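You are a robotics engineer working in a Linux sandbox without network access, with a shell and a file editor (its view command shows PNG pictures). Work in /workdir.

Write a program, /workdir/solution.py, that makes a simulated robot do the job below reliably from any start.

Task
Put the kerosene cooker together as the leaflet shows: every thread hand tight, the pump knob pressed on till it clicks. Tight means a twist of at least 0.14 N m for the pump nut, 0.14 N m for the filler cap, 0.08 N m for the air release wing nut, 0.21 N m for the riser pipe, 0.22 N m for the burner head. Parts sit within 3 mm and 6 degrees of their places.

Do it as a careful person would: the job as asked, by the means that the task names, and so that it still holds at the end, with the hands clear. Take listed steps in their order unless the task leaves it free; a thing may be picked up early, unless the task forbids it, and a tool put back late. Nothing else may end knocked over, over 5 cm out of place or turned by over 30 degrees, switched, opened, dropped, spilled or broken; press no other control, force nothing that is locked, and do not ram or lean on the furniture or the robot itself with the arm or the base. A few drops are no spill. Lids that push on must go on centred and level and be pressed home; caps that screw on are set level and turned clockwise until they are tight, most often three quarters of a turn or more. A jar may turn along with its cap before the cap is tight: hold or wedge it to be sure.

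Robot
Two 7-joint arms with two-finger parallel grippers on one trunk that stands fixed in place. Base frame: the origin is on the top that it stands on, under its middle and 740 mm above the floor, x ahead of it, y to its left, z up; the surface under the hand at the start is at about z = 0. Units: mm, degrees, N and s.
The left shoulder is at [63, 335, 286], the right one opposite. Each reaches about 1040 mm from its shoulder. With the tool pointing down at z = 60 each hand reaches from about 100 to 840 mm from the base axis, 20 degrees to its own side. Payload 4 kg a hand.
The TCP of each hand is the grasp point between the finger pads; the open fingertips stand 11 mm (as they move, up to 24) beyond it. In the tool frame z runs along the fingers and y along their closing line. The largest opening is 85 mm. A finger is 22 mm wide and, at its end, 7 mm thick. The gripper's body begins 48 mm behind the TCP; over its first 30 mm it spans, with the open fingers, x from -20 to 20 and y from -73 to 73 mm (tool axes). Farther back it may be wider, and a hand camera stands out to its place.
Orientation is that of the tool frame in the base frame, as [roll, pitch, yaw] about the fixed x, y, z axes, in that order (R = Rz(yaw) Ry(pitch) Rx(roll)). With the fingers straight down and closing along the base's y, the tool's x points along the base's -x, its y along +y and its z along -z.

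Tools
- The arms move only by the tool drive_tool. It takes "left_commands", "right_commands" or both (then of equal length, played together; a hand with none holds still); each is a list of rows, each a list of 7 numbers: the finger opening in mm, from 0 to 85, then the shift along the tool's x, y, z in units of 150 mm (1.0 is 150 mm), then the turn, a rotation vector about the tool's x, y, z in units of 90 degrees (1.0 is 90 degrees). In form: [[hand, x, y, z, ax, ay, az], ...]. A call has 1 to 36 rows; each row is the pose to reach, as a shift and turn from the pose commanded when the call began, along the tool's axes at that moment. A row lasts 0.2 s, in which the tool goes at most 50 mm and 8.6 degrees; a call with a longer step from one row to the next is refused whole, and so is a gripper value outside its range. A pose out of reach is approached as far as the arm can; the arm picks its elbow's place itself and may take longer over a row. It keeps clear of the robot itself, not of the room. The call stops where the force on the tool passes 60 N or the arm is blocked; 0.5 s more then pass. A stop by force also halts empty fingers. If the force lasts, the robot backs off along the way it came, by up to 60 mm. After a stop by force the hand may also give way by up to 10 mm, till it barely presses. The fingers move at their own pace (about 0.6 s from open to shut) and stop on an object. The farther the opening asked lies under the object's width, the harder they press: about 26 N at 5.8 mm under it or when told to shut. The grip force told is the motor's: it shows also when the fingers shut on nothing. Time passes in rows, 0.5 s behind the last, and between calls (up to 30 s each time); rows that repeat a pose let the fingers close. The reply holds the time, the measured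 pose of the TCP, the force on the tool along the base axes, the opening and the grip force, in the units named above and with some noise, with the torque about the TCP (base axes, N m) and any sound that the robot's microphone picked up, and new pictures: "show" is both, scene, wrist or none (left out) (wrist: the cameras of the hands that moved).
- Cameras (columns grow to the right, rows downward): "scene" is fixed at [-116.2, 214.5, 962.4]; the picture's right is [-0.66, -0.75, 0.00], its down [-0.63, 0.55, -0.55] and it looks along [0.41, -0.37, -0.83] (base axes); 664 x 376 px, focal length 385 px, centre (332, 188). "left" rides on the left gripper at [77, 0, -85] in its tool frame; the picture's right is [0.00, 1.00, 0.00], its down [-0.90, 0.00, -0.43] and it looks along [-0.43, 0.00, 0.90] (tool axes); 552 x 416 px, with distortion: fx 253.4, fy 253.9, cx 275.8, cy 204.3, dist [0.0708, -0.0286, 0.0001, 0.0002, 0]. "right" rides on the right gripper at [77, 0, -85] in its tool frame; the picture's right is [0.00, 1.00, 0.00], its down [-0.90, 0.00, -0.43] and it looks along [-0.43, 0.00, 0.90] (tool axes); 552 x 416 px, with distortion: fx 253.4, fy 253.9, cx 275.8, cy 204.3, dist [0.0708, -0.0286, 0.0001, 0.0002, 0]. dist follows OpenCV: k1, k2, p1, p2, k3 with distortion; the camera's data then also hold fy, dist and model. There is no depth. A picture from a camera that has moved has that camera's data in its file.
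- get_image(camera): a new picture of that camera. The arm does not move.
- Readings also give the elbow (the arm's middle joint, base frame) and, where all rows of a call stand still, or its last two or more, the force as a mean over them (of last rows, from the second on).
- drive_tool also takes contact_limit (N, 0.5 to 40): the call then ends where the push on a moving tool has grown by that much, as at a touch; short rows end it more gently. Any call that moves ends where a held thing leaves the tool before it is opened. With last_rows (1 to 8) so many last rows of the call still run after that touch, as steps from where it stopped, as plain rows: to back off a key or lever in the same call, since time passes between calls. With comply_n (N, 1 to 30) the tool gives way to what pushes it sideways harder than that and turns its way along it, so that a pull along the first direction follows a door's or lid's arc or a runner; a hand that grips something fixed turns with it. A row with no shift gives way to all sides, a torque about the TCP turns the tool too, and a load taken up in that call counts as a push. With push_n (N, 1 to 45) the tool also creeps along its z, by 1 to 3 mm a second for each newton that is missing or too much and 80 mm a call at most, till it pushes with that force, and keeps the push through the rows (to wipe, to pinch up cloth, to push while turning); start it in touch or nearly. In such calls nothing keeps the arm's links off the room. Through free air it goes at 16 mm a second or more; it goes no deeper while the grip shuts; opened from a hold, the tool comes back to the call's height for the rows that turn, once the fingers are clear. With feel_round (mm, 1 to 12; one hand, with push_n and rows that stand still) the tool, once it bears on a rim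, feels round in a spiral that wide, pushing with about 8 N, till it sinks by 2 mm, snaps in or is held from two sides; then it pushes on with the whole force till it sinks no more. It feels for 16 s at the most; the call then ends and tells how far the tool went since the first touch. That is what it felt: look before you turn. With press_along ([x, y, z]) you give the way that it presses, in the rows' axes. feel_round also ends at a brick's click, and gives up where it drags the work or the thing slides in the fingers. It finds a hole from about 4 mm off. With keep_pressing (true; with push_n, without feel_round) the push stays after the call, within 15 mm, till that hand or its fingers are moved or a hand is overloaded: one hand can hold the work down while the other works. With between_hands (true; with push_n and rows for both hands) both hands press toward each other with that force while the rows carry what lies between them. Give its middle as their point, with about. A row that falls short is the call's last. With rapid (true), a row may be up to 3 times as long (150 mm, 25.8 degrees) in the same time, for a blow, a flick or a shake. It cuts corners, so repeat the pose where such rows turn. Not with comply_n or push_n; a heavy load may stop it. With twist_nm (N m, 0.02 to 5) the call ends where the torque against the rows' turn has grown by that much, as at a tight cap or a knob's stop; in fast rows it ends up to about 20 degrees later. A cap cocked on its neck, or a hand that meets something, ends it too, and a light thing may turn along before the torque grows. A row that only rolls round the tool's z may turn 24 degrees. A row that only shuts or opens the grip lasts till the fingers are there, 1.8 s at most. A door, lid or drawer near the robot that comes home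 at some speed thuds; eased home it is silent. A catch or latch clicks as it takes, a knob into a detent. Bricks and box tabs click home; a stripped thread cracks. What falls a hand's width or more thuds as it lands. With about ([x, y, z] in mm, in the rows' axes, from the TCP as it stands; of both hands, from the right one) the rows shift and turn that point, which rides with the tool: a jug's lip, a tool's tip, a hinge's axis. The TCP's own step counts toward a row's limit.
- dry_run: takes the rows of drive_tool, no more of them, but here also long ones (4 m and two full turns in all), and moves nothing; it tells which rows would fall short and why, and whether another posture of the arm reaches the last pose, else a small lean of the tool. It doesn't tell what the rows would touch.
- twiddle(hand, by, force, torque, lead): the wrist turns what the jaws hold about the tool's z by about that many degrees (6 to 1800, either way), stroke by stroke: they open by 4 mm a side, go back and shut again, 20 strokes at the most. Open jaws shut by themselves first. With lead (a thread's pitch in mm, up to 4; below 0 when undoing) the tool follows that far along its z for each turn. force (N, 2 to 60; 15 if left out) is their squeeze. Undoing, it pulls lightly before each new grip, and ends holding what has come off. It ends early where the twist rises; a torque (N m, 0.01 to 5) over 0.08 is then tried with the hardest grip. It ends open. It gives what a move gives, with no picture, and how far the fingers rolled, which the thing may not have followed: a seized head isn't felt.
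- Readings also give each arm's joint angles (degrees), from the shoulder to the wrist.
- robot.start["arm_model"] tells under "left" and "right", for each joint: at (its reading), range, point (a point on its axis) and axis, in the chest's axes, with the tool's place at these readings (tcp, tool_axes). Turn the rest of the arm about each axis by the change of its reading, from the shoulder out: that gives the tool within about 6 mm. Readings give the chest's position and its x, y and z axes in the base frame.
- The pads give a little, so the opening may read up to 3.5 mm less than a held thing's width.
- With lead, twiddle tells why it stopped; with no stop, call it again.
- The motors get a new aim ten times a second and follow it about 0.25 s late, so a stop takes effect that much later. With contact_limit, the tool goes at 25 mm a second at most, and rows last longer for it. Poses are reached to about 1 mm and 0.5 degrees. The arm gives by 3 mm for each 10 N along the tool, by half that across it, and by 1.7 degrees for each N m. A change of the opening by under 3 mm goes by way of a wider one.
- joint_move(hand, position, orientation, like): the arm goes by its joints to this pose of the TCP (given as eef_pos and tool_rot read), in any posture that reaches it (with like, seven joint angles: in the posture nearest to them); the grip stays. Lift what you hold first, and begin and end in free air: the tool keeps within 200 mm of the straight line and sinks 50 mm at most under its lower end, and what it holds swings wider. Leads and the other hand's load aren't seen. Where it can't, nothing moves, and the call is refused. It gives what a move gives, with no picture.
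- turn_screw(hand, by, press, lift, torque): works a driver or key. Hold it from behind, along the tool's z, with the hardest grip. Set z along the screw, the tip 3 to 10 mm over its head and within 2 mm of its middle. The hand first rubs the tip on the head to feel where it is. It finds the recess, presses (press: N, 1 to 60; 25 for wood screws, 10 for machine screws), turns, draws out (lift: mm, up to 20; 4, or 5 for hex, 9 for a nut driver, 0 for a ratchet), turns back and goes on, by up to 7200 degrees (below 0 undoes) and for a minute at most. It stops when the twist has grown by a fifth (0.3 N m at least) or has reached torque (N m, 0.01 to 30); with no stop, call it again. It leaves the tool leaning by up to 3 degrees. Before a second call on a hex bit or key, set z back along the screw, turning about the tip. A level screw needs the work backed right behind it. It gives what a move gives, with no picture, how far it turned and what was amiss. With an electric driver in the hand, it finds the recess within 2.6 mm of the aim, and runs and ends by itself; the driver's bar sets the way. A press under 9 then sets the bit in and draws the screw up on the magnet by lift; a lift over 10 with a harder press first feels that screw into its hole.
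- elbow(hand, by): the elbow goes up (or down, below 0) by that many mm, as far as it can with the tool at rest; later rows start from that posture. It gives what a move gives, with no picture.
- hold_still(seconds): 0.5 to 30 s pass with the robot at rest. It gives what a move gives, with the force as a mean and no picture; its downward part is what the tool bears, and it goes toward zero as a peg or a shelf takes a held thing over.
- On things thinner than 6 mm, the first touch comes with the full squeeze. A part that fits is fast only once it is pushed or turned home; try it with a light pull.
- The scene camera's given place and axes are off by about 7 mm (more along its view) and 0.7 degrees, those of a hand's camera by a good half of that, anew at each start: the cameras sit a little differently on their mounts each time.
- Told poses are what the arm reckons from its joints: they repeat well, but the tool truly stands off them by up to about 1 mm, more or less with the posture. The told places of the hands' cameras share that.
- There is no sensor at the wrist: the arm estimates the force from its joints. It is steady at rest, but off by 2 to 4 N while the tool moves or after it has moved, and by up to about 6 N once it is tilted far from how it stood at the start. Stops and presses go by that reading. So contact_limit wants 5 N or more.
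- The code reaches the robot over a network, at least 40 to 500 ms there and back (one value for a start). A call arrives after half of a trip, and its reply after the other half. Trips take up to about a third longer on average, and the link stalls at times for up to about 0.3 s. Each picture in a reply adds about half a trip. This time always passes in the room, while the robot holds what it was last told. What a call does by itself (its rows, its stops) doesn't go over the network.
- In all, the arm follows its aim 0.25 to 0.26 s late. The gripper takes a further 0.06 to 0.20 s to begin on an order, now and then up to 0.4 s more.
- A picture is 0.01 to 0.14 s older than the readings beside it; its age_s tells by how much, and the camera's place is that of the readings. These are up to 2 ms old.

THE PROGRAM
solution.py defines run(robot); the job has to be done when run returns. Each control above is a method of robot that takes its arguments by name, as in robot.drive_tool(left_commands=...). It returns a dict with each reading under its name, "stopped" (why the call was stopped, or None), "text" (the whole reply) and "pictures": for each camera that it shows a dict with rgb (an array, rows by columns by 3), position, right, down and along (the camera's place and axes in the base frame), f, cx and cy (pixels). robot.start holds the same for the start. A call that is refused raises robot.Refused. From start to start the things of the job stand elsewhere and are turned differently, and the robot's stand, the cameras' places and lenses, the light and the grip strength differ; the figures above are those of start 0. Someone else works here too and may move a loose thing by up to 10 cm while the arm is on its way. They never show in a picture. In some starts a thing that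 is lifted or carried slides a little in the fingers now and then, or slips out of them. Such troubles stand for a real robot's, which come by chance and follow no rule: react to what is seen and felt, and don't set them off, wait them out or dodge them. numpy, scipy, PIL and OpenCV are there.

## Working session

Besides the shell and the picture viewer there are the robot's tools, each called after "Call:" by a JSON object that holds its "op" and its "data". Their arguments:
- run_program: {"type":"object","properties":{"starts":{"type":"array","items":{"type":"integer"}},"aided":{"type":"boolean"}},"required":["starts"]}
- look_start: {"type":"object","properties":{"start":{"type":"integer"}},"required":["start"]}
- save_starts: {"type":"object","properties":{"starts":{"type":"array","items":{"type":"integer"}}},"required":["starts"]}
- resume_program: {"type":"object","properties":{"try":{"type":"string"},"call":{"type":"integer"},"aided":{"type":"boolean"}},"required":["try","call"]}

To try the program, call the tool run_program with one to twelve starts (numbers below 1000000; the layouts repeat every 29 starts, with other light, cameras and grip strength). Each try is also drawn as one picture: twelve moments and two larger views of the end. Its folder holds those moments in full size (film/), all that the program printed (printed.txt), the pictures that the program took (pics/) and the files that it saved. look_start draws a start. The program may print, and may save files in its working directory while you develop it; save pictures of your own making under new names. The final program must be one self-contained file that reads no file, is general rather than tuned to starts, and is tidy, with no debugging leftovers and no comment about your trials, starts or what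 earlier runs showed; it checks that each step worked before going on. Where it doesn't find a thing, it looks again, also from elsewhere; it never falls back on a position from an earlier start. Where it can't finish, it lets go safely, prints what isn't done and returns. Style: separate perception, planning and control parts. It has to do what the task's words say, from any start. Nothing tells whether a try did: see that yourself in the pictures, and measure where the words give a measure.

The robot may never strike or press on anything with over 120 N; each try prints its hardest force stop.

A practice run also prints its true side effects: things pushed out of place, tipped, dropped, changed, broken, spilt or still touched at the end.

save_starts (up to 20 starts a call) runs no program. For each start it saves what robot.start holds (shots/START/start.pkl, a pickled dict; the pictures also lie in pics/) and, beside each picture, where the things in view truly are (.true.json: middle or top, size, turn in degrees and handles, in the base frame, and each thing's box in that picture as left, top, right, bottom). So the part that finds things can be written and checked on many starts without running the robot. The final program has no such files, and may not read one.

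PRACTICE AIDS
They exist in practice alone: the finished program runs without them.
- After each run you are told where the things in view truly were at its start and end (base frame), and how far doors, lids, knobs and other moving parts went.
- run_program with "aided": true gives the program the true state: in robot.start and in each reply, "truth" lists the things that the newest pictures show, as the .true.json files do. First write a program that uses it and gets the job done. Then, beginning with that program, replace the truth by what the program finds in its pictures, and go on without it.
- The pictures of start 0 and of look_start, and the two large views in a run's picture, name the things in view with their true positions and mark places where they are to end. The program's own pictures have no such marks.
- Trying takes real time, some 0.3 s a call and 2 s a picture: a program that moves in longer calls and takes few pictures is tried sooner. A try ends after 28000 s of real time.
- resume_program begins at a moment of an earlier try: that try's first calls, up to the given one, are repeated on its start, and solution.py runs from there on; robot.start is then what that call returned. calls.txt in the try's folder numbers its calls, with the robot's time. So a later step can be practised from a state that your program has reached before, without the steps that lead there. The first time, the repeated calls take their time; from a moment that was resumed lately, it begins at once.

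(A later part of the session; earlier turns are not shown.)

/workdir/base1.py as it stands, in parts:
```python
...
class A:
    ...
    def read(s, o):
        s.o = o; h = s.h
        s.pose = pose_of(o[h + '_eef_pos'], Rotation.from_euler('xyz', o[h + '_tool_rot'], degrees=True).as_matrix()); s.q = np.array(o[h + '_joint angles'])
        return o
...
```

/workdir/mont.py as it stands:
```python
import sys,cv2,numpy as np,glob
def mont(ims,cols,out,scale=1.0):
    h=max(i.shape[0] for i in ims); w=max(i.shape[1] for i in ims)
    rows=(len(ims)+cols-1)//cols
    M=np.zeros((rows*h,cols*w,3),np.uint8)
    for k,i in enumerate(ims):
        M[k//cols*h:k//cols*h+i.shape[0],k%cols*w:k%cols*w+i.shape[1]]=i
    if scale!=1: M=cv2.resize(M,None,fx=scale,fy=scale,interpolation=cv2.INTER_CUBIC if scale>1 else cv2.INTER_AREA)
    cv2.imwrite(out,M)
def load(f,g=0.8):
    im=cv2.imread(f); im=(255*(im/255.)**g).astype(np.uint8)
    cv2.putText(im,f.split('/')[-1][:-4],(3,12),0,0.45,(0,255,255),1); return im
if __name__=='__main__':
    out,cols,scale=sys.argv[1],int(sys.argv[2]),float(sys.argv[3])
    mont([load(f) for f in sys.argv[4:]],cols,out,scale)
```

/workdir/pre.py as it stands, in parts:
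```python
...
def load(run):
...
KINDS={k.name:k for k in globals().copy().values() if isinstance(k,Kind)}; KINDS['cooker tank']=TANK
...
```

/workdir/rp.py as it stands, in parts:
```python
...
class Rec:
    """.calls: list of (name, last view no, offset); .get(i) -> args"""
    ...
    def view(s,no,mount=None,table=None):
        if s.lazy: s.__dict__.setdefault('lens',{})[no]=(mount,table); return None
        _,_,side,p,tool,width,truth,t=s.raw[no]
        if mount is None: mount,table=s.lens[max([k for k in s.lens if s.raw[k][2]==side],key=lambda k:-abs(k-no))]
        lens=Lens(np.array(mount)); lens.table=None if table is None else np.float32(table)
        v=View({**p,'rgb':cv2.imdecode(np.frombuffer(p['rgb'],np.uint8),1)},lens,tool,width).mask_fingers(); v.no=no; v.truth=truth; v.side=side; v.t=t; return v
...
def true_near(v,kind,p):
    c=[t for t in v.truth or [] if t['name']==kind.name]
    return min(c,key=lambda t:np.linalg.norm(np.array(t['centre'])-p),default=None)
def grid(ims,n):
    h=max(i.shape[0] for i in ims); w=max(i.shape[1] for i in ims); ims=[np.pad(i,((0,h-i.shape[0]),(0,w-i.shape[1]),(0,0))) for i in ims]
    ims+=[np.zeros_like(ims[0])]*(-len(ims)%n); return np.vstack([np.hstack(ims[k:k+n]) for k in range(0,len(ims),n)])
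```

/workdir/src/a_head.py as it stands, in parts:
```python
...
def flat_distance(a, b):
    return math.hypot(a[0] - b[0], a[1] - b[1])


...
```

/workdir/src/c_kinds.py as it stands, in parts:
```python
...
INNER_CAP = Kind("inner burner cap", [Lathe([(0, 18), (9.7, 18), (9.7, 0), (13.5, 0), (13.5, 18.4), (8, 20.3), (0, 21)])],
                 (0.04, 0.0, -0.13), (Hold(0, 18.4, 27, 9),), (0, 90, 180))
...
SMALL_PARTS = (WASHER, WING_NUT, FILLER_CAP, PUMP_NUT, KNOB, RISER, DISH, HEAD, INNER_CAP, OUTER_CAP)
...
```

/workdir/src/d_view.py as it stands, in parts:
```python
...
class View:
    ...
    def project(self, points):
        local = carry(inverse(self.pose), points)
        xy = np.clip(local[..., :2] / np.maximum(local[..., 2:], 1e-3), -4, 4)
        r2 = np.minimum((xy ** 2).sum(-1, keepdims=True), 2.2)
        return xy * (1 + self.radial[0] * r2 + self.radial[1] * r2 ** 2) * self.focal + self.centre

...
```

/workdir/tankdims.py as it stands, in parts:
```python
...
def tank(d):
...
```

```bash
cd /workdir; cat > q2.py <<'E'
exec(open('rp.py').read())
ims=[]
def crop(v,p,r=45,f=4):
    im=np.uint8(np.clip(v.rgb,0,255)).copy(); x,y=map(int,v.project(np.array(p,float)))
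    im=np.pad(im,((r,r),(r,r),(0,0))); c=im[y:y+2*r,x:x+2*r]
    return cv2.resize(c,None,fx=f,fy=f,interpolation=cv2.INTER_CUBIC)[...,::-1]
R=Rec('019_start4')
for no in (91,92,105): ims.append(crop(R.view(no),(370,-392,19)))
R=Rec('019_start7')
for no in (183,184,185): ims.append(crop(R.view(no),(106,-575,13)))
ims.append(crop(R.view(91),(557,-438,13))); ims.append(crop(R.view(114),(453,208,13))); ims.append(crop(R.view(127),(453,200,13)))
cv2.imwrite('tmp/a.png',grid(ims,3))
E
python q2.py; awk '/== inner/{f=1} f' runs/019_start7/log.txt | grep -v '  went' | cut -c1-220 | tail -n +91 | head -60; grep -A11 '  small' runs/019_start7/log.txt | head -12
```

```text
2248.8 #669   plan ('R', np.float64(32.3), 'lean 58', None) 2.2s
2267.2 #673   find_again v187 urner cap q0.27 n67 [  29.  -637.2   13.4] t89.1 moved [-1.   2.8 -0.1] [([30.0, -640.0, 14.0], 90)] 0.3s
2267.2 #673 SETBACK it isn't where it was seen [  30.  -640.    13.5] confirm<take
2267.2 #673 SEARCH inner burner cap [  30.  -640.    13.5]
2267.2 #673 SETBACK the right arm has no free way None travel<view_from<explore<search<recover
2267.2 #673 SETBACK the right arm has no free way None travel<view_from<explore<search<recover
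2267.2 #673 SETBACK the right arm has no free way None travel<view_from<explore<search<recover
2267.2 #673 SETBACK the right arm has no free way None travel<view_from<explore<search<recover
2267.2 #673 SETBACK the right arm has no free way None travel<view_from<explore<search<recover
2267.2 #673 SETBACK the right arm has no free way None travel<view_from<explore<search<recover
2267.2 #673 SETBACK the right arm has no free way None travel<view_from<explore<search<recover
2267.2 #673 SETBACK the right arm has no free way None travel<view_from<explore<search<recover
2267.2 #673 SETBACK the right arm has no free way None travel<view_from<explore<search<recover
2267.2 #673 SETBACK the right arm has no free way None travel<view_from<explore<search<recover
2267.2 #673 SETBACK the right arm has no free way None travel<view_from<explore<search<recover
2267.2 #673 SETBACK the right arm has no free way None travel<view_from<explore<search<recover
2267.2 #673 SETBACK the right arm has no free way None travel<view_from<explore<search<recover
2267.2 #673 SETBACK the right arm has no free way None travel<view_from<explore<search<recover
2267.2 #673 SETBACK the right arm has no free way None travel<view_from<explore<search<recover
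2267.2 #673 SETBACK the right arm has no free way None travel<view_from<explore<search<recover
2267.2 #673 SETBACK the right arm has no free way None travel<view_from<explore<search<recover
2267.2 #673 SETBACK the right arm has no free way None travel<view_from<explore<search<recover
2267.2 #673 SETBACK the right arm has no free way None travel<view_from<explore<search<recover
2267.2 #673 SETBACK the right arm has no free way None travel<view_from<explore<search<recover
2267.2 #673 SETBACK the right arm has no free way None travel<view_from<explore<search<recover
2267.2 #673 SETBACK the right arm has no free way None travel<view_from<explore<search<recover
2267.2 #673 SETBACK the right arm has no free way None travel<view_from<explore<search<recover
2267.2 #673 SETBACK the right arm has no free way None travel<view_from<explore<search<recover
2267.2 #673 SETBACK the right arm has no free way None travel<view_from<explore<search<recover
2267.2 #673 SETBACK the right arm has no free way None travel<view_from<explore<search<recover
2267.2 #673 SETBACK the right arm has no free way None travel<view_from<explore<search<recover
2267.2 #673 SETBACK the right arm has no free way None travel<view_from<explore<search<recover
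2267.2 #673 SETBACK the right arm has no free way None travel<view_from<explore<search<recover
2267.2 #673 SETBACK the right arm has no free way None travel<view_from<explore<search<recover
2267.2 #673 SETBACK the right arm has no free way None travel<view_from<explore<search<recover
2267.2 #673 SETBACK the right arm has no free way None travel<view_from<explore<search<recover
2267.2 #673 SETBACK the right arm has no free way None travel<view_from<explore<search<recover
2267.2 #673 SETBACK the right arm has no free way None travel<view_from<explore<search<recover
2267.2 #673 SETBACK the right arm has no free way None travel<view_from<explore<search<recover
2267.2 #673 SETBACK the right arm has no free way None travel<view_from<explore<search<recover
2267.2 #673 SETBACK the right arm has no free way None travel<view_from<explore<search<recover
2267.2 #673 SETBACK the right arm has no free way None travel<view_from<explore<search<recover
2267.2 #673 SETBACK the right arm has no free way None travel<view_from<explore<search<recover
2267.2 #673 SETBACK the right arm has no free way None travel<view_from<explore<search<recover
2267.2 #673 SETBACK the right arm has no free way None travel<view_from<explore<search<recover
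2267.2 #673 SETBACK the right arm has no free way None travel<view_from<explore<search<recover
2267.2 #673 SETBACK the right arm has no free way None travel<view_from<explore<search<recover
2267.2 #673 SETBACK the right arm has no free way None travel<view_from<explore<search<recover
2267.2 #673 SETBACK the right arm has no free way None travel<view_from<explore<search<recover
2267.2 #673 SETBACK the right arm has no free way None travel<view_from<explore<search<recover
2267.2 #673 SETBACK the right arm has no free way None travel<view_from<explore<search<recover
2267.2 #673 SETBACK the right arm has no free way None travel<view_from<explore<search<recover
2267.2 #673 SETBACK the right arm has no free way None travel<view_from<explore<search<recover
2267.2 #673 SETBACK the right arm has no free way None travel<view_from<explore<search<recover
2267.2 #673 SETBACK the right arm has no free way None travel<view_from<explore<search<recover
2267.2 #673 SETBACK the right arm has no free way None travel<view_from<explore<search<recover
2267.2 #673 SETBACK the right arm has no free way None travel<view_from<explore<search<recover
2267.2 #673 SETBACK the right arm has no free way None travel<view_from<explore<search<recover
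2267.2 #673 SETBACK the right arm has no free way None travel<view_from<explore<search<recover
2267.2 #673 SETBACK the right arm has no free way None travel<view_from<explore<search<recover
 174.9 #50   small 29.7s 
      urner cap q0.76 n150 [  46.6 -453.5   14.6] t0.0 
      iser pipe q0.74 n304 [ 258.4 -780.    31.6] t0.0 
      pump nut q0.72 n222 [ 397.4 -420.3    7.5] t0.0 
      ming dish q0.71 n341 [ -14.1 -626.7    6.4] t0.0 
      re washer q0.68 n147 [ 169.2 -487.2   17.6] t0.0 
      iller cap q0.68 n241 [ 358.1 -648.4   16.6] t0.0 
      rner head q0.67 n453 [ 386.  -794.5   26.3] t0.0 
       wing nut q0.66 n171 [ 315.8 -502.2   22. ] t0.0 
      pump knob q0.65 n179 [ 309.1 -669.2   20.6] t0.0 
      urner cap q0.44 n178 [455.2 254.1  13.5] t85.6
 174.9 #50 == fibre washer cpu 55 mem 294 19:20:45
```

View /workdir/tmp/a.png

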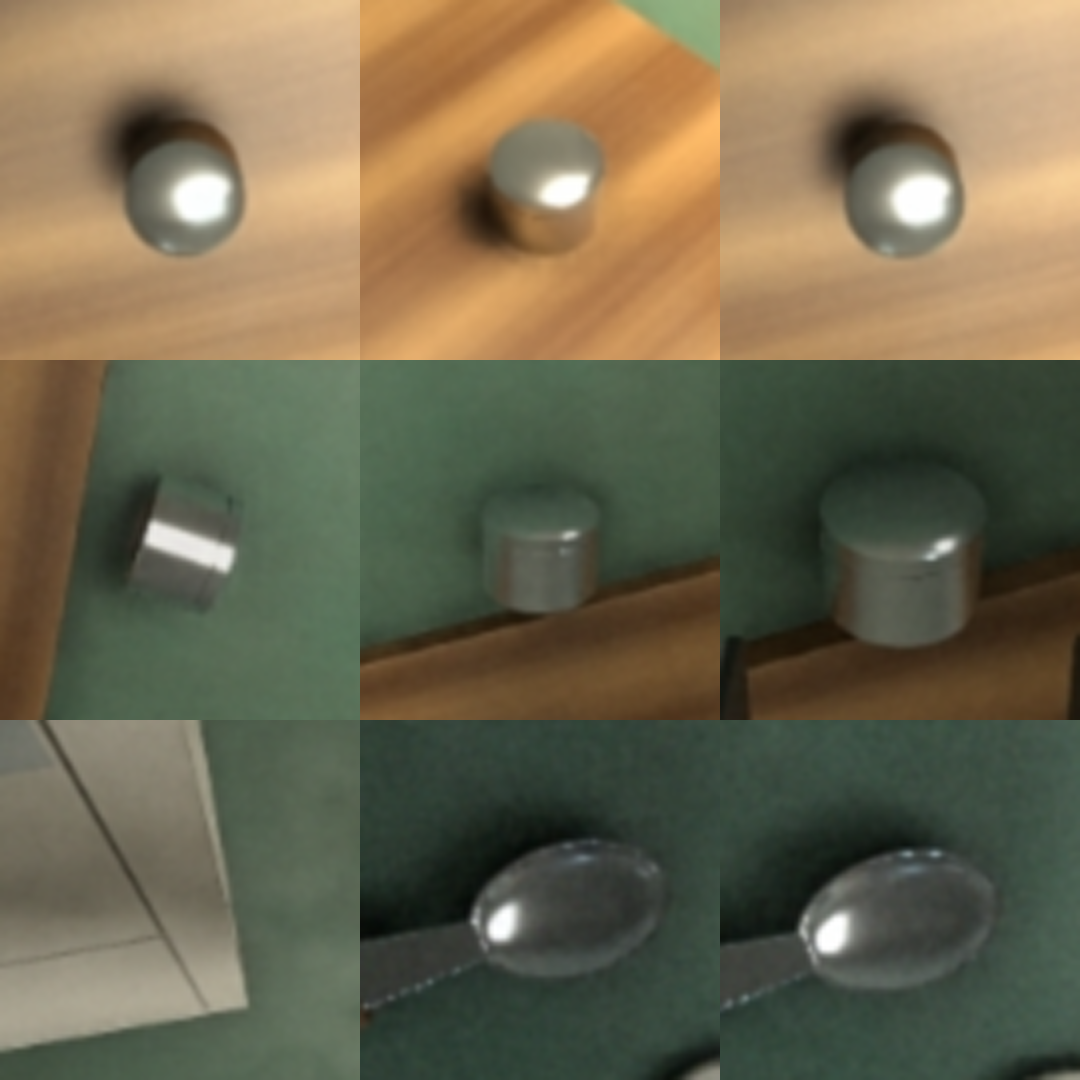

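```bash
cd /workdir; awk '/== riser/{f=1} /== outer/{f=0} f' runs/019_start3/log.txt | grep -v 'stroke\|find_cooker' | cut -c1-200 | head -150
```

```text
 874.3 #296 == riser pipe cpu 96 mem 297 19:41:09
 874.3 #296   plan ('R', np.float64(6.9), 'lean 0', (array([320., 120.,   0.]), 0)) 4.9s
 883.5 #298   went left [272.4 117.9 335. ] 1 tres 0.0 [ 48.  -1.   3. 103.   0.  78.   0.]
 886.3 #299   went right [ 319.7 -475.7  154.5] 1 tres 0.0 [-31.  12.  -1. 126.   0.  42.  -1.]
 887.1 #300   find_again v58 iser pipe q0.69 n144 [ 319.7 -475.9   39.4] t0.0 moved [-0.  -0.2  0. ] [([319.0, -476.0, 40.0], 0)] 0.1s
 889.4 #302   find_again v59 iser pipe q0.68 n357 [ 319.5 -475.6   39.5] t0.0 moved [-0.2  0.3  0.1] [([319.0, -476.0, 40.0], 0)] 0.2s
 892.4 #303   probe 10 False left 1.0 part  [-2.2, 1.4, -0.4]
 895.0 #305   lifted 28.0 23.3 [-0.4 -0.  26. ]
 898.5 #306   went left [466.  438.7 335. ] 1 tres 0.0 [-15.  15.   1.  84.  -0.  81.   1.]
 904.1 #308   went right [320.2 120.4  71. ] 2 tres 0.0 [59. 43. -1. 89.  1. 47. -0.]
 904.9 #309   find_in_hand v60 q0.71 n215 d[ 0.  -0.2 -1. ] r[-0.  0.  0.] at [319.8 120.1  77.5] [([320.0, 119.0, 76.0], 0)] 0.4s
 908.3 #311   probe 6 True left 6.3 part [320.  119.6   1.1] [-0.5, 1.9, 0.2]
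 911.1 #313   plan ('L', np.float64(3.8), 'lean 0', None) 1.6s
 919.0 #316   went right [ 320.1 -180.   335. ] 2 tres 0.0 [ 33.  -1.   4. 102.   0.  79.   0.]
 922.1 #317   went left [320.  120.  146.5] 1 tres 0.0 [ 38.  17.  -1. 121.   1.  42.   5.]
 922.9 #318   find_again v61 iser pipe q0.66 n143 [320.5 119.2  31.5] t0.0 moved [ 0.5 -0.8 -0. ] [([321.0, 119.0, 32.0], 0)] 0.1s
 925.6 #320   find_again v62 iser pipe q0.66 n360 [320.5 118.8  31.4] t0.0 moved [ 0.  -0.4 -0.1] [([321.0, 119.0, 32.0], 0)] 0.2s
 928.3 #321   probe 10 False left 1.2 part  [1.1, -0.9, -1.6]
 930.8 #323 SETBACK it slipped out of the fingers [320.3 119.   26.3] call<drive<glide<lift<take
 930.8 #323 SEARCH riser pipe [320.3 119.   26.3]
 932.0 #324 STOPPED right stopped (left hand): the held thing left the tool; the commanded pose is now the measured one [ 320.2 -179.9  335.1] [-1.2, 2.2, -1.1]
 932.0 #324 SETBACK the right arm was stopped on its way None swing<follow<park<travel<view_from<explore<search<
 933.7 #325   went right [ 350.1 -252.4  335. ] 1 tres 0.0 [ 26.  -2.  11. 103.   0.  78.  -0.]
 936.8 #326   went left [342.7  75.7 315. ] 1 tres 0.0 [40. 10. -2. 94.  1. 76. -0.]
 944.1 #329   went left [159.5  57.5 315. ] 1 tres 0.0 [ 52.  -1. -17. 106.  -0.  75.  80.]
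 944.9 #330   small 0.2s 
      iser pipe q0.69 n169 [321.4 119.   31.5] t0.0
 944.9 #330   plan ('L', np.float64(3.3), 'lean 0', None) 1.0s
 952.1 #332   went left [321.4 119.  146.6] 1 tres 0.0 [ 38.  17.   0. 120.  -0.  42.   7.]
 952.9 #333   find_again v65 iser pipe q0.67 n142 [321.1 118.7  31.5] t0.0 moved [-0.2 -0.3 -0. ] [([321.0, 119.0, 32.0], 0)] 0.1s
 955.2 #335   find_again v66 iser pipe q0.69 n359 [321.1 118.6  31.4] t0.0 moved [-0.  -0.2 -0.1] [([321.0, 119.0, 32.0], 0)] 0.2s
 958.1 #336   probe 10 False left 0.5 part  [-0.3, 0.2, 1.2]
 961.4 #338 SETBACK it slipped out of the fingers [321.1 118.9  25.9] call<drive<glide<lift<take
 961.4 #338 SEARCH riser pipe [321.1 118.9  25.9]
 962.9 #339 STOPPED left stopped in row 1 (left hand): the held thing left the tool; the commanded pose is now the measured one [320.5 119.2  87.6] [0.9, 0.2, -1.0]
 962.9 #339 SETBACK the left hand met something None glide<follow<park<travel<view_from<explore<search<
 968.1 #340   went left [342.7  75.7 315. ] 1 tres 0.0 [ 43.  10.   1.  94.  -0.  76. -80.]
 979.4 #343   went left [222.5  89.6 315. ] 1 tres 0.0 [ 45.  -2. -10. 107.  -0.  75.  81.]
 980.2 #344   small 0.2s 
      iser pipe q0.62 n165 [328.6 125.1  31.5] t0.0
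 980.2 #344   plan ('L', np.float64(3.3), 'lean 0', None) 1.1s
 988.1 #346   went left [328.6 125.1 146.6] 1 tres 0.0 [ 38.  17.   2. 120.  -1.  42.  -6.]
 988.9 #347   find_again v69 iser pipe q0.66 n143 [328.4 124.9  31.5] t0.0 moved [-0.2 -0.2  0. ] [([329.0, 125.0, 32.0], 0)] 0.1s
 991.1 #349   find_again v70 iser pipe q0.69 n362 [328.5 124.9  31.5] t0.0 moved [ 0. -0. -0.] [([329.0, 125.0, 32.0], 0)] 0.2s
 993.9 #350   probe 10 False left 1.3 part  [-0.1, -0.8, -0.6]
 996.8 #352   lifted 27.6 28.6 [ 0. -0. 27.]
1001.4 #353   went right [ 357.3 -627.   335. ] 1 tres 0.0 [-43.  15.   3.  84.  -1.  82.   1.]
1010.0 #355   went left [ 146.9 -155.8  146. ] 2 tres 0.0 [  80.   34.    0.   90.   -0.   56. -103.]
1010.8 #356   find_in_hand v71 q0.68 n233 d[-0.4 -0.1 -0.4] r[-0. -0. -0.] at [ 146.6 -155.9  150.8] [([147.0, -156.0, 151.0], 0)] 0.5s
1013.7 #358   find_in_hand v72 q0.67 n232 d[ 0. -0. -0.] r[-0. -0.  0.] at [ 146.5 -155.9  132.9] [([147.0, -156.0, 133.0], 0)] 0.5s
1016.7 #360   probe 6 True left 10.1 part [ 146.5 -156.3   93.3] [0.6, 0.0, 1.1]
1124.3 #410   find_on_cooker v73 iser pipe q0.56 n220 [ 146.5 -156.   120.6] t0.2 d[-0.  -0.3  0. ] [([146.0, -156.0, 120.0], 0)] 0.1s
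1124.3 #410 == priming dish cpu 115 mem 314 19:47:46
1124.3 #410   plan ('L', np.float64(4.5), 'lean 8', None) 0.5s
1131.9 #413   went left [ 231.8 -379.   150.3] 2 tres 0.0 [76. 62. -0. 32.  1. 78. -2.]
1132.7 #414   find_again v74 ming dish q0.70 n224 [ 235.  -393.7   14.3] t0.0 moved [-0.8  0.3 -0. ] [([235.0, -394.0, 15.0], 0)] 0.1s
1135.0 #416   find_again v75 ming dish q0.73 n563 [ 235.1 -393.7   14.2] t0.0 moved [ 0.1 -0.  -0.1] [([235.0, -394.0, 15.0], 0)] 0.3s
1138.1 #417   probe 10 False left 0.3 part  [0.4, 1.3, 0.8]
1141.3 #419   lifted 50.8 17.1 [-4.5 -0.  22.8]
1141.3 #419 SETBACK the left arm has no free way None travel<align<insert<mount
1143.8 #420   went left [ 235.4 -395.    76. ] 1 tres 0.0 [76. 69. -1. 31.  1. 72. -1.]
1144.7 #421   find_in_hand v76 q0.67 n370 d[ 0.  -0.1  0.1] r[0. 0. 0.] at [ 234.9 -394.    59. ] [([235.0, -394.0, 59.0], 0)] 0.7s
1148.8 #423   probe 6 True left 5.6 part [ 235.2 -394.3    7.3] [0.0, 0.2, 1.4]
1151.1 #425   plan ('L', np.float64(4.5), 'lean 8', None) 0.6s
1154.8 #427   went left [ 239.1 -378.8  150.2] 1 tres 0.0 [72. 65. -8. 28.  3. 81. 30.]
1155.6 #428   find_again v77 ming dish q0.66 n225 [ 235.3 -394.8   14.1] t0.0 moved [ 0.2 -1.  -0. ] [([235.0, -395.0, 15.0], 0)] 0.1s
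1158.0 #430   find_again v78 ming dish q0.74 n563 [ 235.2 -394.7   14.1] t0.0 moved [-0.1  0.1 -0. ] [([235.0, -395.0, 15.0], 0)] 0.3s
1161.0 #431   probe 10 False left 1.1 part  [-0.3, 0.6, 0.8]
1164.2 #433   lifted 50.4 16.7 [-3.8 -0.  23.3]
1164.2 #433 SETBACK the left arm has no free way None travel<align<insert<mount
1166.0 #434   went left [ 235.1 -395.1   76.3] 1 tres 0.0 [73. 71. -8. 27.  4. 75. 29.]
1166.8 #435   find_in_hand v79 q0.67 n366 d[-0.7  0.  -0.2] r[-0.  0. -0.] at [ 235.4 -393.9   58.9] [([235.0, -394.0, 59.0], 0)] 0.5s
1170.8 #437   probe 6 True left 6.8 part [ 234.9 -395.3    7.9] [1.3, 0.1, 2.2]
1173.3 #439   plan ('L', np.float64(4.6), 'lean 8', None) 0.6s
1176.7 #441   went left [ 231.2 -379.7  150.1] 1 tres 0.0 [76. 63. -2. 31.  2. 78. -2.]
1177.4 #442   find_again v80 ming dish q0.70 n224 [ 235.3 -394.6   14.1] t0.0 moved [ 0.1  0.  -0. ] [([235.0, -395.0, 15.0], 0)] 0.1s
1179.9 #444   find_again v81 ming dish q0.73 n561 [ 235.  -394.5   14.1] t0.0 moved [-0.3  0.2  0. ] [([235.0, -395.0, 15.0], 0)] 0.3s
1182.9 #445   probe 10 False left 0.4 part  [-0.4, -2.4, 0.8]
1185.5 #447   lifted 50.4 17.1 [-4.4 -0.  23.5]
1185.5 #447 SETBACK the left arm has no free way None travel<align<insert<mount
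1187.4 #448   went left [ 235.3 -395.5   76.7] 1 tres 0.0 [76. 70. -2. 30.  2. 73. -2.]
1188.2 #449   find_in_hand v82 q0.66 n368 d[-0.2 -0.  -0.1] r[-0.  0. -0.] at [ 235.5 -394.7   59.4] [([235.0, -395.0, 60.0], 0)] 0.6s
1191.9 #451   probe 6 True left 6.0 part [ 234.9 -395.1    7.9] [0.1, 1.3, 1.1]
1194.3 #453   plan ('L', np.float64(4.6), 'lean 8', None) 0.5s
1197.6 #455   went left [ 231.  -379.5  150.1] 1 tres 0.0 [76. 62. -2. 33.  2. 77. -3.]
1198.4 #456   find_again v83 ming dish q0.71 n225 [ 234.8 -394.8   14.1] t0.0 moved [-0.2 -0.3  0. ] [([235.0, -395.0, 15.0], 0)] 0.1s
1200.8 #458   find_again v84 ming dish q0.74 n563 [ 234.9 -394.6   14.1] t0.0 moved [ 0.1  0.2 -0. ] [([235.0, -395.0, 15.0], 0)] 0.2s
1203.7 #459   probe 10 False left 0.7 part  [-0.8, 0.9, 1.1]
1206.2 #461   lifted 50.4 17.0 [-3.9 -0.  23.2]
1206.2 #461 SETBACK the left arm has no free way None travel<align<insert<mount
1208.8 #462   went left [ 235.1 -395.3   76.2] 1 tres 0.0 [76. 69. -2. 31.  3. 72. -2.]
1209.5 #463   find_in_hand v85 q0.66 n369 d[-0.1 -0.  -0.1] r[-0. -0. -0.] at [ 234.7 -394.6   59.3] [([235.0, -395.0, 60.0], 0)] 0.5s
1213.3 #465   probe 6 True left 6.3 part [ 234.8 -395.2    8. ] [-1.0, 0.1, 1.3]
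1215.6 #467   plan ('L', np.float64(4.6), 'lean 8', None) 0.4s
1218.8 #469   went left [ 230.9 -379.6  150.1] 1 tres 0.0 [76. 62. -3. 33.  3. 77. -2.]
1219.6 #470   find_again v86 ming dish q0.71 n225 [ 235.  -395.4   14.1] t0.0 moved [ 0.1 -0.8  0. ] [([235.0, -396.0, 15.0], 0)] 0.1s
1222.0 #472   find_again v87 ming dish q0.74 n562 [ 235.1 -395.3   13.9] t0.0 moved [ 0.1  0.1 -0.2] [([235.0, -396.0, 15.0], 0)] 0.3s
1225.1 #473   probe 10 False left 0.4 part  [-0.1, -0.7, 0.1]
1227.8 #475   lifted 50.4 16.9 [-3.9 -0.  23.4]
1227.8 #475 SETBACK the left arm has no free way None travel<align<insert<mount
1230.3 #476   went left [ 235.2 -395.9   76.3] 1 tres 0.0 [76. 70. -3. 29.  3. 73. -2.]
1231.1 #477   find_in_hand v88 q0.67 n367 d[-0.2 -0.1 -0.1] r[-0.  0. -0.] at [ 234.9 -395.    58.9] [([235.0, -395.0, 60.0], 0)] 0.6s
1235.0 #479   probe 6 True left 6.1 part [ 234.8 -395.8    7.6] [1.0, 0.0, 1.6]
1237.4 #481   plan ('L', np.float64(4.7), 'lean 8', None) 0.6s
1241.0 #483   went left [ 239.1 -380.3  149.9] 1 tres 0.0 [ 72.  65. -10.  27.   5.  81.  29.]
1241.8 #484   find_again v89 ming dish q0.66 n224 [ 234.9 -395.6   13.9] t0.0 moved [-0.1 -0.3 -0. ] [([235.0, -396.0, 15.0], 0)] 0.1s
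1244.1 #486   find_again v90 ming dish q0.72 n564 [ 235.  -395.7   13.8] t0.0 moved [ 0.  -0.1 -0.1] [([235.0, -396.0, 15.0], 0)] 0.2s
1246.9 #487   probe 10 False left 0.5 part  [-0.6, 0.8, 1.4]
1249.4 #489   lifted 50.4 17.2 [-4.1 -0.  23.9]
1249.4 #489 SETBACK the left arm has no free way None travel<align<insert<mount
1251.3 #490   went left [ 234.8 -396.4   76.7] 1 tres 0.0 [ 73.  72. -10.  25.   5.  76.  29.]
1252.1 #491   find_in_hand v91 q0.66 n369 d[ 0.1 -0.1 -0.2] r[ 0. -0.  0.] at [ 235.1 -395.5   59.3] [([235.0, -396.0, 60.0], 0)] 0.5s
1255.8 #493   probe 6 True left 6.3 part [ 235.4 -395.7    7.8] [-0.9, -0.1, 1.0]
1258.8 #495   plan ('L', np.float64(4.6), 'lean 8', None) 0.6s
1262.2 #497   went left [ 235.  -380.2  149.8] 1 tres 0.0 [73. 64. -7. 30.  4. 79. 13.]
1263.0 #498   find_again v92 ming dish q0.70 n226 [ 234.9 -395.3   13.8] t0.0 moved [-0.   0.4 -0. ] [([235.0, -396.0, 15.0], 0)] 0.1s
1265.3 #500   find_again v93 ming dish q0.75 n564 [ 235.  -395.3   13.8] t0.0 moved [ 0.1 -0.   0.1] [([235.0, -396.0, 15.0], 0)] 0.2s
1268.3 #501   probe 10 False left 0.9 part  [0.4, 0.9, 1.3]
1270.9 #503   lifted 52.0 22.8 [-4.1 -0.  23.6]
1270.9 #503 SETBACK the left arm has no free way None travel<align<insert<mount
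1273.0 #504   went left [ 235.  -396.1   76.4] 1 tres 0.0 [74. 70. -7. 29.  4. 73. 13.]
1273.8 #505   find_in_hand v94 q0.64 n378 d[-0.8 -0.  -0.4] r[-0. -0. -0.] at [ 234.9 -394.7   59.2] [([235.0, -395.0, 59.0], 0)] 0.6s
1277.7 #507   probe 6 True left 5.9 part [ 235.5 -396.3    7.9] [-0.5, -1.1, 0.4]
1280.1 #509   plan ('L', np.float64(4.8), 'lean 8', None) 0.4s
1283.2 #511   went left [ 239.1 -380.4  149.8] 1 tres 0.0 [ 72.  65. -10.  26.   6.  82.  29.]
1284.0 #512   find_again v95 ming dish q0.66 n225 [ 235.1 -395.5   13.8] t0.0 moved [ 0.1 -0.2 -0. ] [([235.0, -396.0, 15.0], 0)] 0.1s
1286.4 #514   find_again v96 ming dish q0.73 n561 [ 235.3 -395.7   13.7] t0.0 moved [ 0.2 -0.1 -0.1] [([235.0, -396.0, 15.0], 0)] 0.3s
1289.4 #515   probe 10 False left 0.5 part  [1.7, -1.4, 0.8]
1292.3 #517 SETBACK it slipped out of the fingers [ 235.3 -397.2   30.1] call<drive<glide<lift<take
1292.3 #517 SEARCH priming dish [ 235.3 -397.2   30.1]
1293.5 #518 STOPPED left stopped (left hand): the held thing left the tool; the commanded pose is now the measured one [ 235.1 -397.2   90.5] [0.0, -0.6, 1.1]
1293.5 #518 SETBACK the left arm was stopped on its way None swing<follow<park<travel<view_from<explore<search<
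1297.9 #519   went left [272.4 117.9 335. ] 1 tres 0.0 [ 44.  -1.  -0. 102.   0.  79.   0.]
1302.7 #520   went right [ 350.3 -330.   315. ] 1 tres 0.0 [-14.  -1. -14. 107.  -0.  75.  81.]
1306.4 #523   went right [ 429.  -421.9  315. ] 1 tres 0.0 [-20.  11.  -7.  93.   1.  76.  79.]
1307.2 #524   small 0.6s 
      ming dish q0.61 n249 [ 236.5 -393.7   14.3] t0.0
1307.2 #524   plan ('L', np.float64(4.5), 'lean 8', None) 0.4s
1314.6 #526   went right [ 137.9 -619.8  335. ] 1 tres 0.0 [-57.  -2.  17. 103.   1.  78.  -1.]
1318.6 #527   went left [ 236.5 -378.2  150.3] 1 tres 0.0 [74. 63. -2. 31.  0. 78. 14.]
1319.4 #528   find_again v99 ming dish q0.71 n225 [ 233.1 -394.8   14.3] t0.0 moved [-3.4 -1.1 -0. ] [([233.0, -395.0, 15.0], 0)] 0.1s
1321.8 #530   find_again v100 ming dish q0.75 n564 [ 233.2 -394.7   14.2] t0.0 moved [ 0.   0.1 -0.1] [([233.0, -395.0, 15.0], 0)] 0.2s
1324.6 #531   probe 10 False left 0.5 part  [0.9, 0.4, 1.7]
1327.2 #533   lifted 52.0 22.9 [-4.6 -0.  22.8]
1335.4 #536   went left [ 147.6 -156.7  200.3] 3 tres 0.0 [ 82.  26.  -2.  93.   7.  54. -40.]
1336.2 #537   find_in_hand v101 q0.72 n378 d[-0.3 -0.1  0.1] r[0. 0. 0.] at [ 146.2 -155.3  183.5] [([146.0, -156.0, 184.0], 0)] 0.4s
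1338.9 #539   find_in_hand v102 q0.71 n379 d[-0.   0.   0.1] r[ 0. -0.  0.] at [ 146.9 -155.9  165. ] [([147.0, -156.0, 165.0], 0)] 0.5s
1343.4 #541   probe 6 True left 5.4 part [ 146.1 -155.5  138.5] [1.0, 0.6, 1.1]
1346.6 #544   find_on_cooker v103 ming dish q0.62 n321 [ 146.3 -155.9  144.8] t0.2 d[-0.2  0.1 -0.5] [([146.0, -156.0, 145.0], 0)] 0.1s
1346.6 #544 == burner head cpu 148 mem 385 19:53:39
```

```bash
cd /workdir; ls runs | grep 016 | tr '\n' ' '; cat > q3.py <<'E'
exec(open('pre.py').read())
for k in range(29):
    T={}
    for f in sorted(glob.glob(f'shots/{k}/pics/*.true.json')):
        J=json.load(open(f)); L=J if isinstance(J,list) else J['things']
        for t in L: T[(t['name'],tuple(t['centre']))]=t
    if os.path.exists(f'runs/016_start{k}/shots.pkl'):
        for s in pickle.load(open(f'runs/016_start{k}/shots.pkl','rb')):
            for t in s['truth'] or []: T[(t['name'],tuple(t['centre']))]=t
    T=list(T.values()); b=[t for t in T if 'board' in t['name'] and 'parts' in t['name']]; tank=[t for t in T if t['name']=='cooker tank']
    if not b: print(k,'no board'); continue
    sm=[t for t in T if t['name'] in KINDS and KINDS[t['name']] in SMALL_PARTS]
    print(k,len(sm),'board',sorted(round(flat_distance(t['centre'],b[0]['centre'])) for t in sm)[-4:],'tank',sorted(round(flat_distance(t['centre'],tank[0]['centre'])) for t in sm)[-2:], sorted({t['name'] for t in T if t['name'] not in KINDS}))
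E
python q3.py
```

```text
016_start0 016_start18 016_start2 016_start21 016_start24 016_start3 016_start4 016_start9 0 no board
1 9 board [203, 224, 243, 354] tank [495, 501] []
2 no board
3 no board
4 10 board [213, 239, 277, 400] tank [561, 608] ['cooker leaflet', 'cup lid']
5 no board
6 no board
7 no board
8 no board
9 no board
10 no board
11 no board
12 no board
13 no board
14 no board
15 no board
16 no board
17 no board
18 no board
19 no board
20 no board
21 no board
22 no board
23 no board
24 no board
25 no board
26 no board
27 no board
28 no board
```

```bash
cd /workdir; awk '/== inner/{f=1} /== outer/{f=0} f' runs/019_start3/log.txt | grep -v 'stroke\|find_cooker' | cut -c1-200 | head -60; echo; awk '/== inner/{f=1} /== outer/{f=0} f' runs/019_start16/log.txt | grep -v 'stroke\|find_cooker' | cut -c1-200 | head -40
```

```text
1444.9 #581 == inner burner cap cpu 152 mem 385 19:57:21
1444.9 #581   plan ('R', np.float64(2.6), 'lean 0', None) 0.8s
1457.0 #585   went right [ 285.9 -579.   160.6] 3 tres 0.0 [-47.  16.   1. 119.  -1.  45.   4.]
1457.8 #586   find_again v109 urner cap q0.36 n63 [ 290.9 -578.7   14.2] t16.8 moved [ 5.   0.3 -4.2] [([277.0, -581.0, 13.0], 90)] 0.3s
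1457.8 #586 SETBACK it isn't where it was seen [ 285.9 -579.    18.5] confirm<take
1457.8 #586 SEARCH inner burner cap [ 285.9 -579.    18.5]
1467.1 #587   went right [ 159.5 -602.5  315. ] 1 tres 0.0 [ -57.   -2.   12.  107.    1.   75. -150.]
1485.6 #590   went right [ 222.5 -570.4  315. ] 1 tres 0.0 [-55.  -2.   1. 107.   0.  75. 150.]
1486.4 #591   small 0.6s 
      urner cap q0.56 n121 [ 277.6 -581.6   13.3] t87.9
1486.4 #591   plan ('R', np.float64(12.1), 'lean 90', (array([ 370. , -379.5,   21.5]), 90)) 3.8s
1502.8 #593   went right [ 277.5 -575.   153.7] 1 tres 0.0 [-46.  14.   2. 122.   2.  42. -43.]
1503.7 #594   find_again v112 urner cap q0.49 n111 [ 287.6 -579.    13.6] t89.3 moved [9.9 2.6 0.3] [([277.0, -581.0, 13.0], 90)] 0.3s
1503.7 #594   plan ('R', np.float64(12.7), 'lean 90', (array([ 370. , -379.5,   21.5]), 90)) 3.4s
1513.9 #596   went right [ 284.3 -579.1  154.1] 1 tres 0.0 [-49.  16.  -1. 120.  -1.  43.  50.]
1514.7 #597   find_again v113 urner cap q0.40 n181 [ 287.6 -578.9   13.1] t89.2 moved [ 0.   0.2 -0.5] [([277.0, -581.0, 13.0], 90)] 0.7s
1517.6 #599   find_again v114 urner cap q0.46 n272 [ 283.1 -581.5   14.2] t92.8 moved [-4.5 -2.6  1.1] [([277.0, -581.0, 13.0], 90)] 1.0s
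1517.6 #599   plan ('R', np.float64(12.1), 'lean 90', (array([ 370. , -379.5,   21.5]), 90)) 3.8s
1528.6 #601   went right [ 283.1 -586.9  154.6] 1 tres 0.0 [-48.  18.   4. 117.  -4.  47. -36.]
1529.4 #602   find_again v115 urner cap q0.49 n273 [ 283.  -581.4   14.1] t92.8 moved [-0.1  0.1 -0. ] [([277.0, -581.0, 13.0], 90)] 0.8s
1532.3 #604   find_again v116 urner cap q0.41 n373 [ 283.9 -581.5   15.3] t93.3 moved [ 0.9 -0.1  1.2] [([277.0, -581.0, 13.0], 90)] 0.8s
1535.7 #605   probe 10 False left 0.5 part  [-2.5, 1.2, 0.1]
1538.3 #607   lifted 26.8 22.9 [-9.1  0.  20.4]
1541.3 #608   went right [ 370.  -388.6   86.9] 1 tres 0.0 [-12.  23.  -1. 128.   0.  29. -79.]
1542.1 #609   find_in_hand v117 q0.77 n63 d[ 0.8 -0.1  1.9] r[0.  5.2 0. ] at [ 370.2 -390.7   65.7] [([369.0, -390.0, 65.0], 86)] 0.2s
1545.4 #611   probe 6 True left 7.1 part [ 370.3 -379.8   22.3] [-1.8, 1.2, -1.0]
1548.1 #613   plan ('R', np.float64(12.4), 'lean 58', (array([ 370., -300.,    8.]), 0)) 2.3s
1554.5 #615   went right [ 370.  -473.9  137.2] 1 tres 0.0 [-45.  33.   0. 106. -24.  67. -30.]
1555.2 #616   find_again v118 urner cap q0.29 n67 [ 371.  -390.2   21.4] t89.6 moved [ 1.  -0.2 -0.1] [([370.0, -390.0, 22.0], 90)] 0.3s
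1555.2 #616 SETBACK it isn't where it was seen [ 370.  -390.    21.5] confirm<take
1555.2 #616 SEARCH inner burner cap [ 370.  -390.    21.5]
1559.5 #617   went right [ 316.4 -466.1  315. ] 1 tres 0.0 [-27.  -2.   2. 107.  -0.  75. -80.]
1564.3 #620   went right [ 516.3 -443.7  315. ] 1 tres 0.0 [-13.  22.   1.  77.  -0.  81. -80.]
1565.1 #621   small 0.5s 
      urner cap q0.36 n101 [ 373.3 -388.4   21.3] t88.3
1578.2 #622   went right [ 316.4 -193.9  315. ] 1 tres 0.0 [ 16.  -2. -12. 107.  -0.  75. 150.]
1587.5 #624   went right [ 316.4 -466.1  315. ] 1 tres 0.0 [-14.  -2.  13. 107.   0.  75.   0.]
1588.3 #625   small 0.6s 
      urner cap q0.45 n214 [ 373.6 -388.9   21.4] t92.2
1591.7 #626   went right [ 373.6 -388.9  151.4] 1 tres 0.0 [-10.  15.   2. 123.  -1.  43.   1.]
1592.4 #627   find_again v123 urner cap q0.53 n114 [ 377.  -386.8   21.4] t87.5 moved [3.4 2.1 0.1] [([370.0, -390.0, 22.0], 90)] 0.3s
1592.4 #627   plan ('R', np.float64(11.6), 'lean 50', (array([ 380., -390.,    8.]), 0)) 5.5s
1608.1 #629   went right [ 375.9 -292.1  129.6] 1 tres 0.0 [  36.   32.    1.  117.   35.   60. -150.]
1609.0 #630   find_again v124 urner cap q0.51 n97 [ 370.5 -389.3   21.4] t86.9 moved [-6.6 -2.5 -0.1] [([370.0, -390.0, 22.0], 90)] 0.3s
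1609.0 #630   plan ('R', np.float64(11.3), 'lean 50', (array([ 370., -390.,    8.]), 0)) 4.5s
1630.8 #632   went right [ 370.4 -482.7  130.6] 1 tres 0.0 [-48.  38.  -0. 102. -25.  71. 152.]
1631.6 #633   find_again v125 urner cap q0.45 n166 [ 371.3 -389.8   20.9] t85.0 moved [ 0.8 -0.6 -0.5] [([370.0, -390.0, 22.0], 90)] 0.5s
1634.3 #635   find_again v126 urner cap q0.48 n264 [ 371.  -389.9   19.7] t88.2 moved [-0.2 -0.1 -1.2] [([370.0, -390.0, 22.0], 90)] 0.9s
1637.9 #636   probe 10 False left 0.7 part  [-0.8, 0.9, -1.2]
1640.8 #638   lifted 26.8 22.8 [17.1 -0.  31.7]
1650.5 #639   went right [ 383.3 -390.    86.5] 1 tres 0.0 [-5. 56.  1. 81.  4. 92.  5.]
1651.3 #640   find_in_hand v127 q0.67 n94 d[ 0.3 -0.1  0.2] r[ 0.  0. -0.] at [ 370.  -389.9   63.2] [([371.0, -390.0, 63.0], 1)] 0.3s
1654.7 #642   probe 6 True left 5.9 part [ 369.9 -390.1    8.5] [-0.8, 0.8, -0.7]
1657.1 #644   plan ('R', np.float64(2.6), 'lean 0', None) 1.9s
1663.5 #646   went right [ 370.  -390.   160.6] 1 tres 0.0 [ -9.  13.   3. 123.  -1.  44.  -3.]
1664.3 #647   find_again v128 urner cap q0.52 n66 [ 372.5 -390.2   18.5] t0.0 moved [ 2.5 -0.2 -0. ] [([371.0, -391.0, 19.0], 0)] 0.2s
1666.6 #649   find_again v129 urner cap q0.59 n159 [ 371.6 -390.    18.5] t0.0 moved [-0.9  0.2  0. ] [([371.0, -391.0, 19.0], 0)] 0.4s
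1669.8 #650   probe 10 False left 0.9 part  [-2.6, 0.7, -0.4]
1672.2 #652   lifted 26.8 23.3 [-0.1 -0.  31.5]
1677.6 #654   went right [ 146.2 -154.7  249.5] 2 tres 0.0 [ 60. -12.  -2. 128.  -1.  64.  11.]

1136.2 #375 == inner burner cap cpu 107 mem 428 19:47:50
1136.2 #375   plan ('R', np.float64(11.2), 'lean 50', (array([ 370., -290.,    8.]), 0)) 2.5s
1140.8 #376 SETBACK the right arm has no free way None travel<take
1140.8 #376   plan ('R', np.float64(11.2), 'lean 50', (array([ 370., -290.,    8.]), 0)) 1.9s
1144.7 #377 SETBACK the right arm has no free way None travel<take
1144.7 #377   plan ('R', np.float64(11.2), 'lean 50', (array([ 370., -290.,    8.]), 0)) 1.9s
1148.5 #378 SETBACK the right arm has no free way None travel<take
1148.5 #378   plan ('R', np.float64(11.2), 'lean 50', (array([ 370., -290.,    8.]), 0)) 2.3s
1152.6 #379 SETBACK the right arm has no free way None travel<take
1152.6 #379   plan ('R', np.float64(11.2), 'lean 50', (array([ 370., -290.,    8.]), 0)) 2.5s
1157.1 #380 SETBACK the right arm has no free way None travel<take
1157.1 #380   plan ('R', np.float64(11.2), 'lean 50', (array([ 370., -290.,    8.]), 0)) 2.5s
1161.5 #381 SETBACK the right arm has no free way None travel<take
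1161.5 #381   plan ('R', np.float64(11.2), 'lean 50', (array([ 370., -290.,    8.]), 0)) 2.7s
1166.2 #382 SETBACK the right arm has no free way None travel<take
1166.2 #382   plan ('R', np.float64(11.2), 'lean 50', (array([ 370., -290.,    8.]), 0)) 2.4s
1170.6 #383 SETBACK the right arm has no free way None travel<take
1170.6 #383   plan ('R', np.float64(11.2), 'lean 50', (array([ 370., -290.,    8.]), 0)) 2.1s
1174.6 #384 SETBACK the right arm has no free way None travel<take
1174.6 #384   plan ('R', np.float64(11.2), 'lean 50', (array([ 370., -290.,    8.]), 0)) 2.1s
1178.6 #385 SETBACK the right arm has no free way None travel<take
1186.3 #386   went right [ 423.7 -540.   335. ] 1 tres 0.0 [-31.  15.  -1.  83.   0.  82.  -0.]
1186.3 #386 END cpu 139 19:49:07
```

```bash
cd /workdir; cat dev.py; cat > q2.py <<'E'
exec(open('rp.py').read())
ims=[]
def crop(v,p,r=40,f=3.3):
    im=np.uint8(np.clip(v.rgb,0,255)).copy(); x,y=map(int,v.project(np.array(p,float)))
    im=np.pad(im,((r,r),(r,r),(0,0))); c=im[y:y+2*r,x:x+2*r]
    return cv2.resize(c,None,fx=f,fy=f,interpolation=cv2.INTER_CUBIC)[...,::-1]
R=Rec('019_start3')
for no in range(109,117): ims.append(crop(R.view(no),(277,-581,13)))
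print(true_near(R.view(109),INNER_CAP,np.zeros(3)))
for no in (118,119,120,121,123,124,125,126): ims.append(crop(R.view(no),(370,-390,22)))
cv2.imwrite('tmp/a.png',grid(ims,4))
E
python q2.py
```

```text
import glob,json,pickle,sys,time,os
from mont import mont
def L(f):
    j=json.load(open(f[:-4]+'.json')); j['rgb']=cv2.imread(f)[:,:,::-1].copy(); return j
def draw(view, bodies, centre=None, half=None, z=3, g=0.75, others=(), mask=False, text=None):
    im=(255*(np.clip(view.rgb[:,:,::-1],0,255)/255.)**g).astype(np.uint8)
    if mask: im[view.open==0,2]+=60
    if centre is None: u0=np.zeros(2); size=(im.shape[1]*z,im.shape[0]*z)
    else: u0=view.project(np.array(centre,float))-half; size=(2*half*z,2*half*z)
    im=cv2.warpAffine(im,np.array([[z,0,-u0[0]*z],[0,z,-u0[1]*z]],float),(int(size[0]),int(size[1])),flags=cv2.INTER_CUBIC)
    for solids,pose in bodies:
        _,_,px,_=contour(view,solids,pose,others)
        for p in (px-u0)*z: cv2.circle(im,(int(p[0]*16),int(p[1]*16)),12 if z>1.5 else 6,(255,0,255),-1,cv2.LINE_AA,4)
    if text: cv2.putText(im,text,(3,12),0,0.45,(0,255,255),1)
    return im
def fit_dims(scene, D, slack, sigmas=(3,2,2,1.5,1.2,1,.8,.8,.8), spacing=2.0, quiet=()):
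    """scene(dict)-> list of (view,solids,pose,others); slack: dict of free keys"""
    keys=list(slack); x0=np.array([D[k] for k in keys],float); s=np.array([slack[k] for k in keys],float); x=x0+1e-3*np.random.RandomState(0).rand(len(keys))
    def ev(x,steps=None):
        out=[];st=[]
        for i,(view,solids,pose,others) in enumerate(scene({**D,**dict(zip(keys,x))})):
            eye=carry(inverse(pose),view.eye)
            step=spacing*np.linalg.norm(eye)/view.focal[0] if steps is None else steps[i]; st.append(step)
            p,t,o=map(np.concatenate,zip(*(q.edges(eye,step) for q in solids)))
            out.append((view,solids,pose,others,p,t,o,view.project(carry(pose,p))))
        return out,st
    for sg in sigmas:
        base,st=ev(x); K=[];N=[];M=[];Cl=[]
        for view,solids,pose,others,p,t,o,px in base:
            keep=view.shows(px)&~hidden(carry(pose,p+.25*o),view.eye,[(solids,pose),*others])
            n=unit(view.project(carry(pose,p+.1*t))-px)[:,::-1]*[1,-1]
            off,cl=nearest_edges(view,px[keep],n[keep],sg); K.append(keep);N.append(n[keep]);M.append(-off);Cl.append(cl)
        miss=np.concatenate(M); cl=np.concatenate(Cl); J=[]
        for e in np.eye(len(x)):
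            o2,_=ev(x+1e-7*e,st)
            J.append(np.concatenate([((b[7][k]-a[7][k])*n).sum(1)/1e-7 if len(a[7])==len(b[7]) else np.zeros(k.sum()) for a,b,k,n in zip(base,o2,K,N)]))
        J=np.array(J).T
        for _ in range(4):
            w=cl/(1+(miss/(.6*sg))**2)**2
            H=J.T@(w[:,None]*J)+np.diag(s**-2.); d=-np.linalg.solve(H,J.T@(w*miss)+(x-x0)/s**2); x=x+d; miss=miss+J@d
    print('support %.2f'%np.mean(cl*np.exp(-.5*(miss/.8)**2)), {k:round(float(v),2) for k,v in zip(keys,x) if not k.startswith('_')})
    return {**D,**dict(zip(keys,x))}
{'name': 'inner burner cap', 'centre': [277.0, -581.0, 13.0], 'size': [27.0, 27.0, 21.0], 'yaw': 1.0, 'tilt': 90, 'foot_top_z': [-3.0, 29.0]}
```

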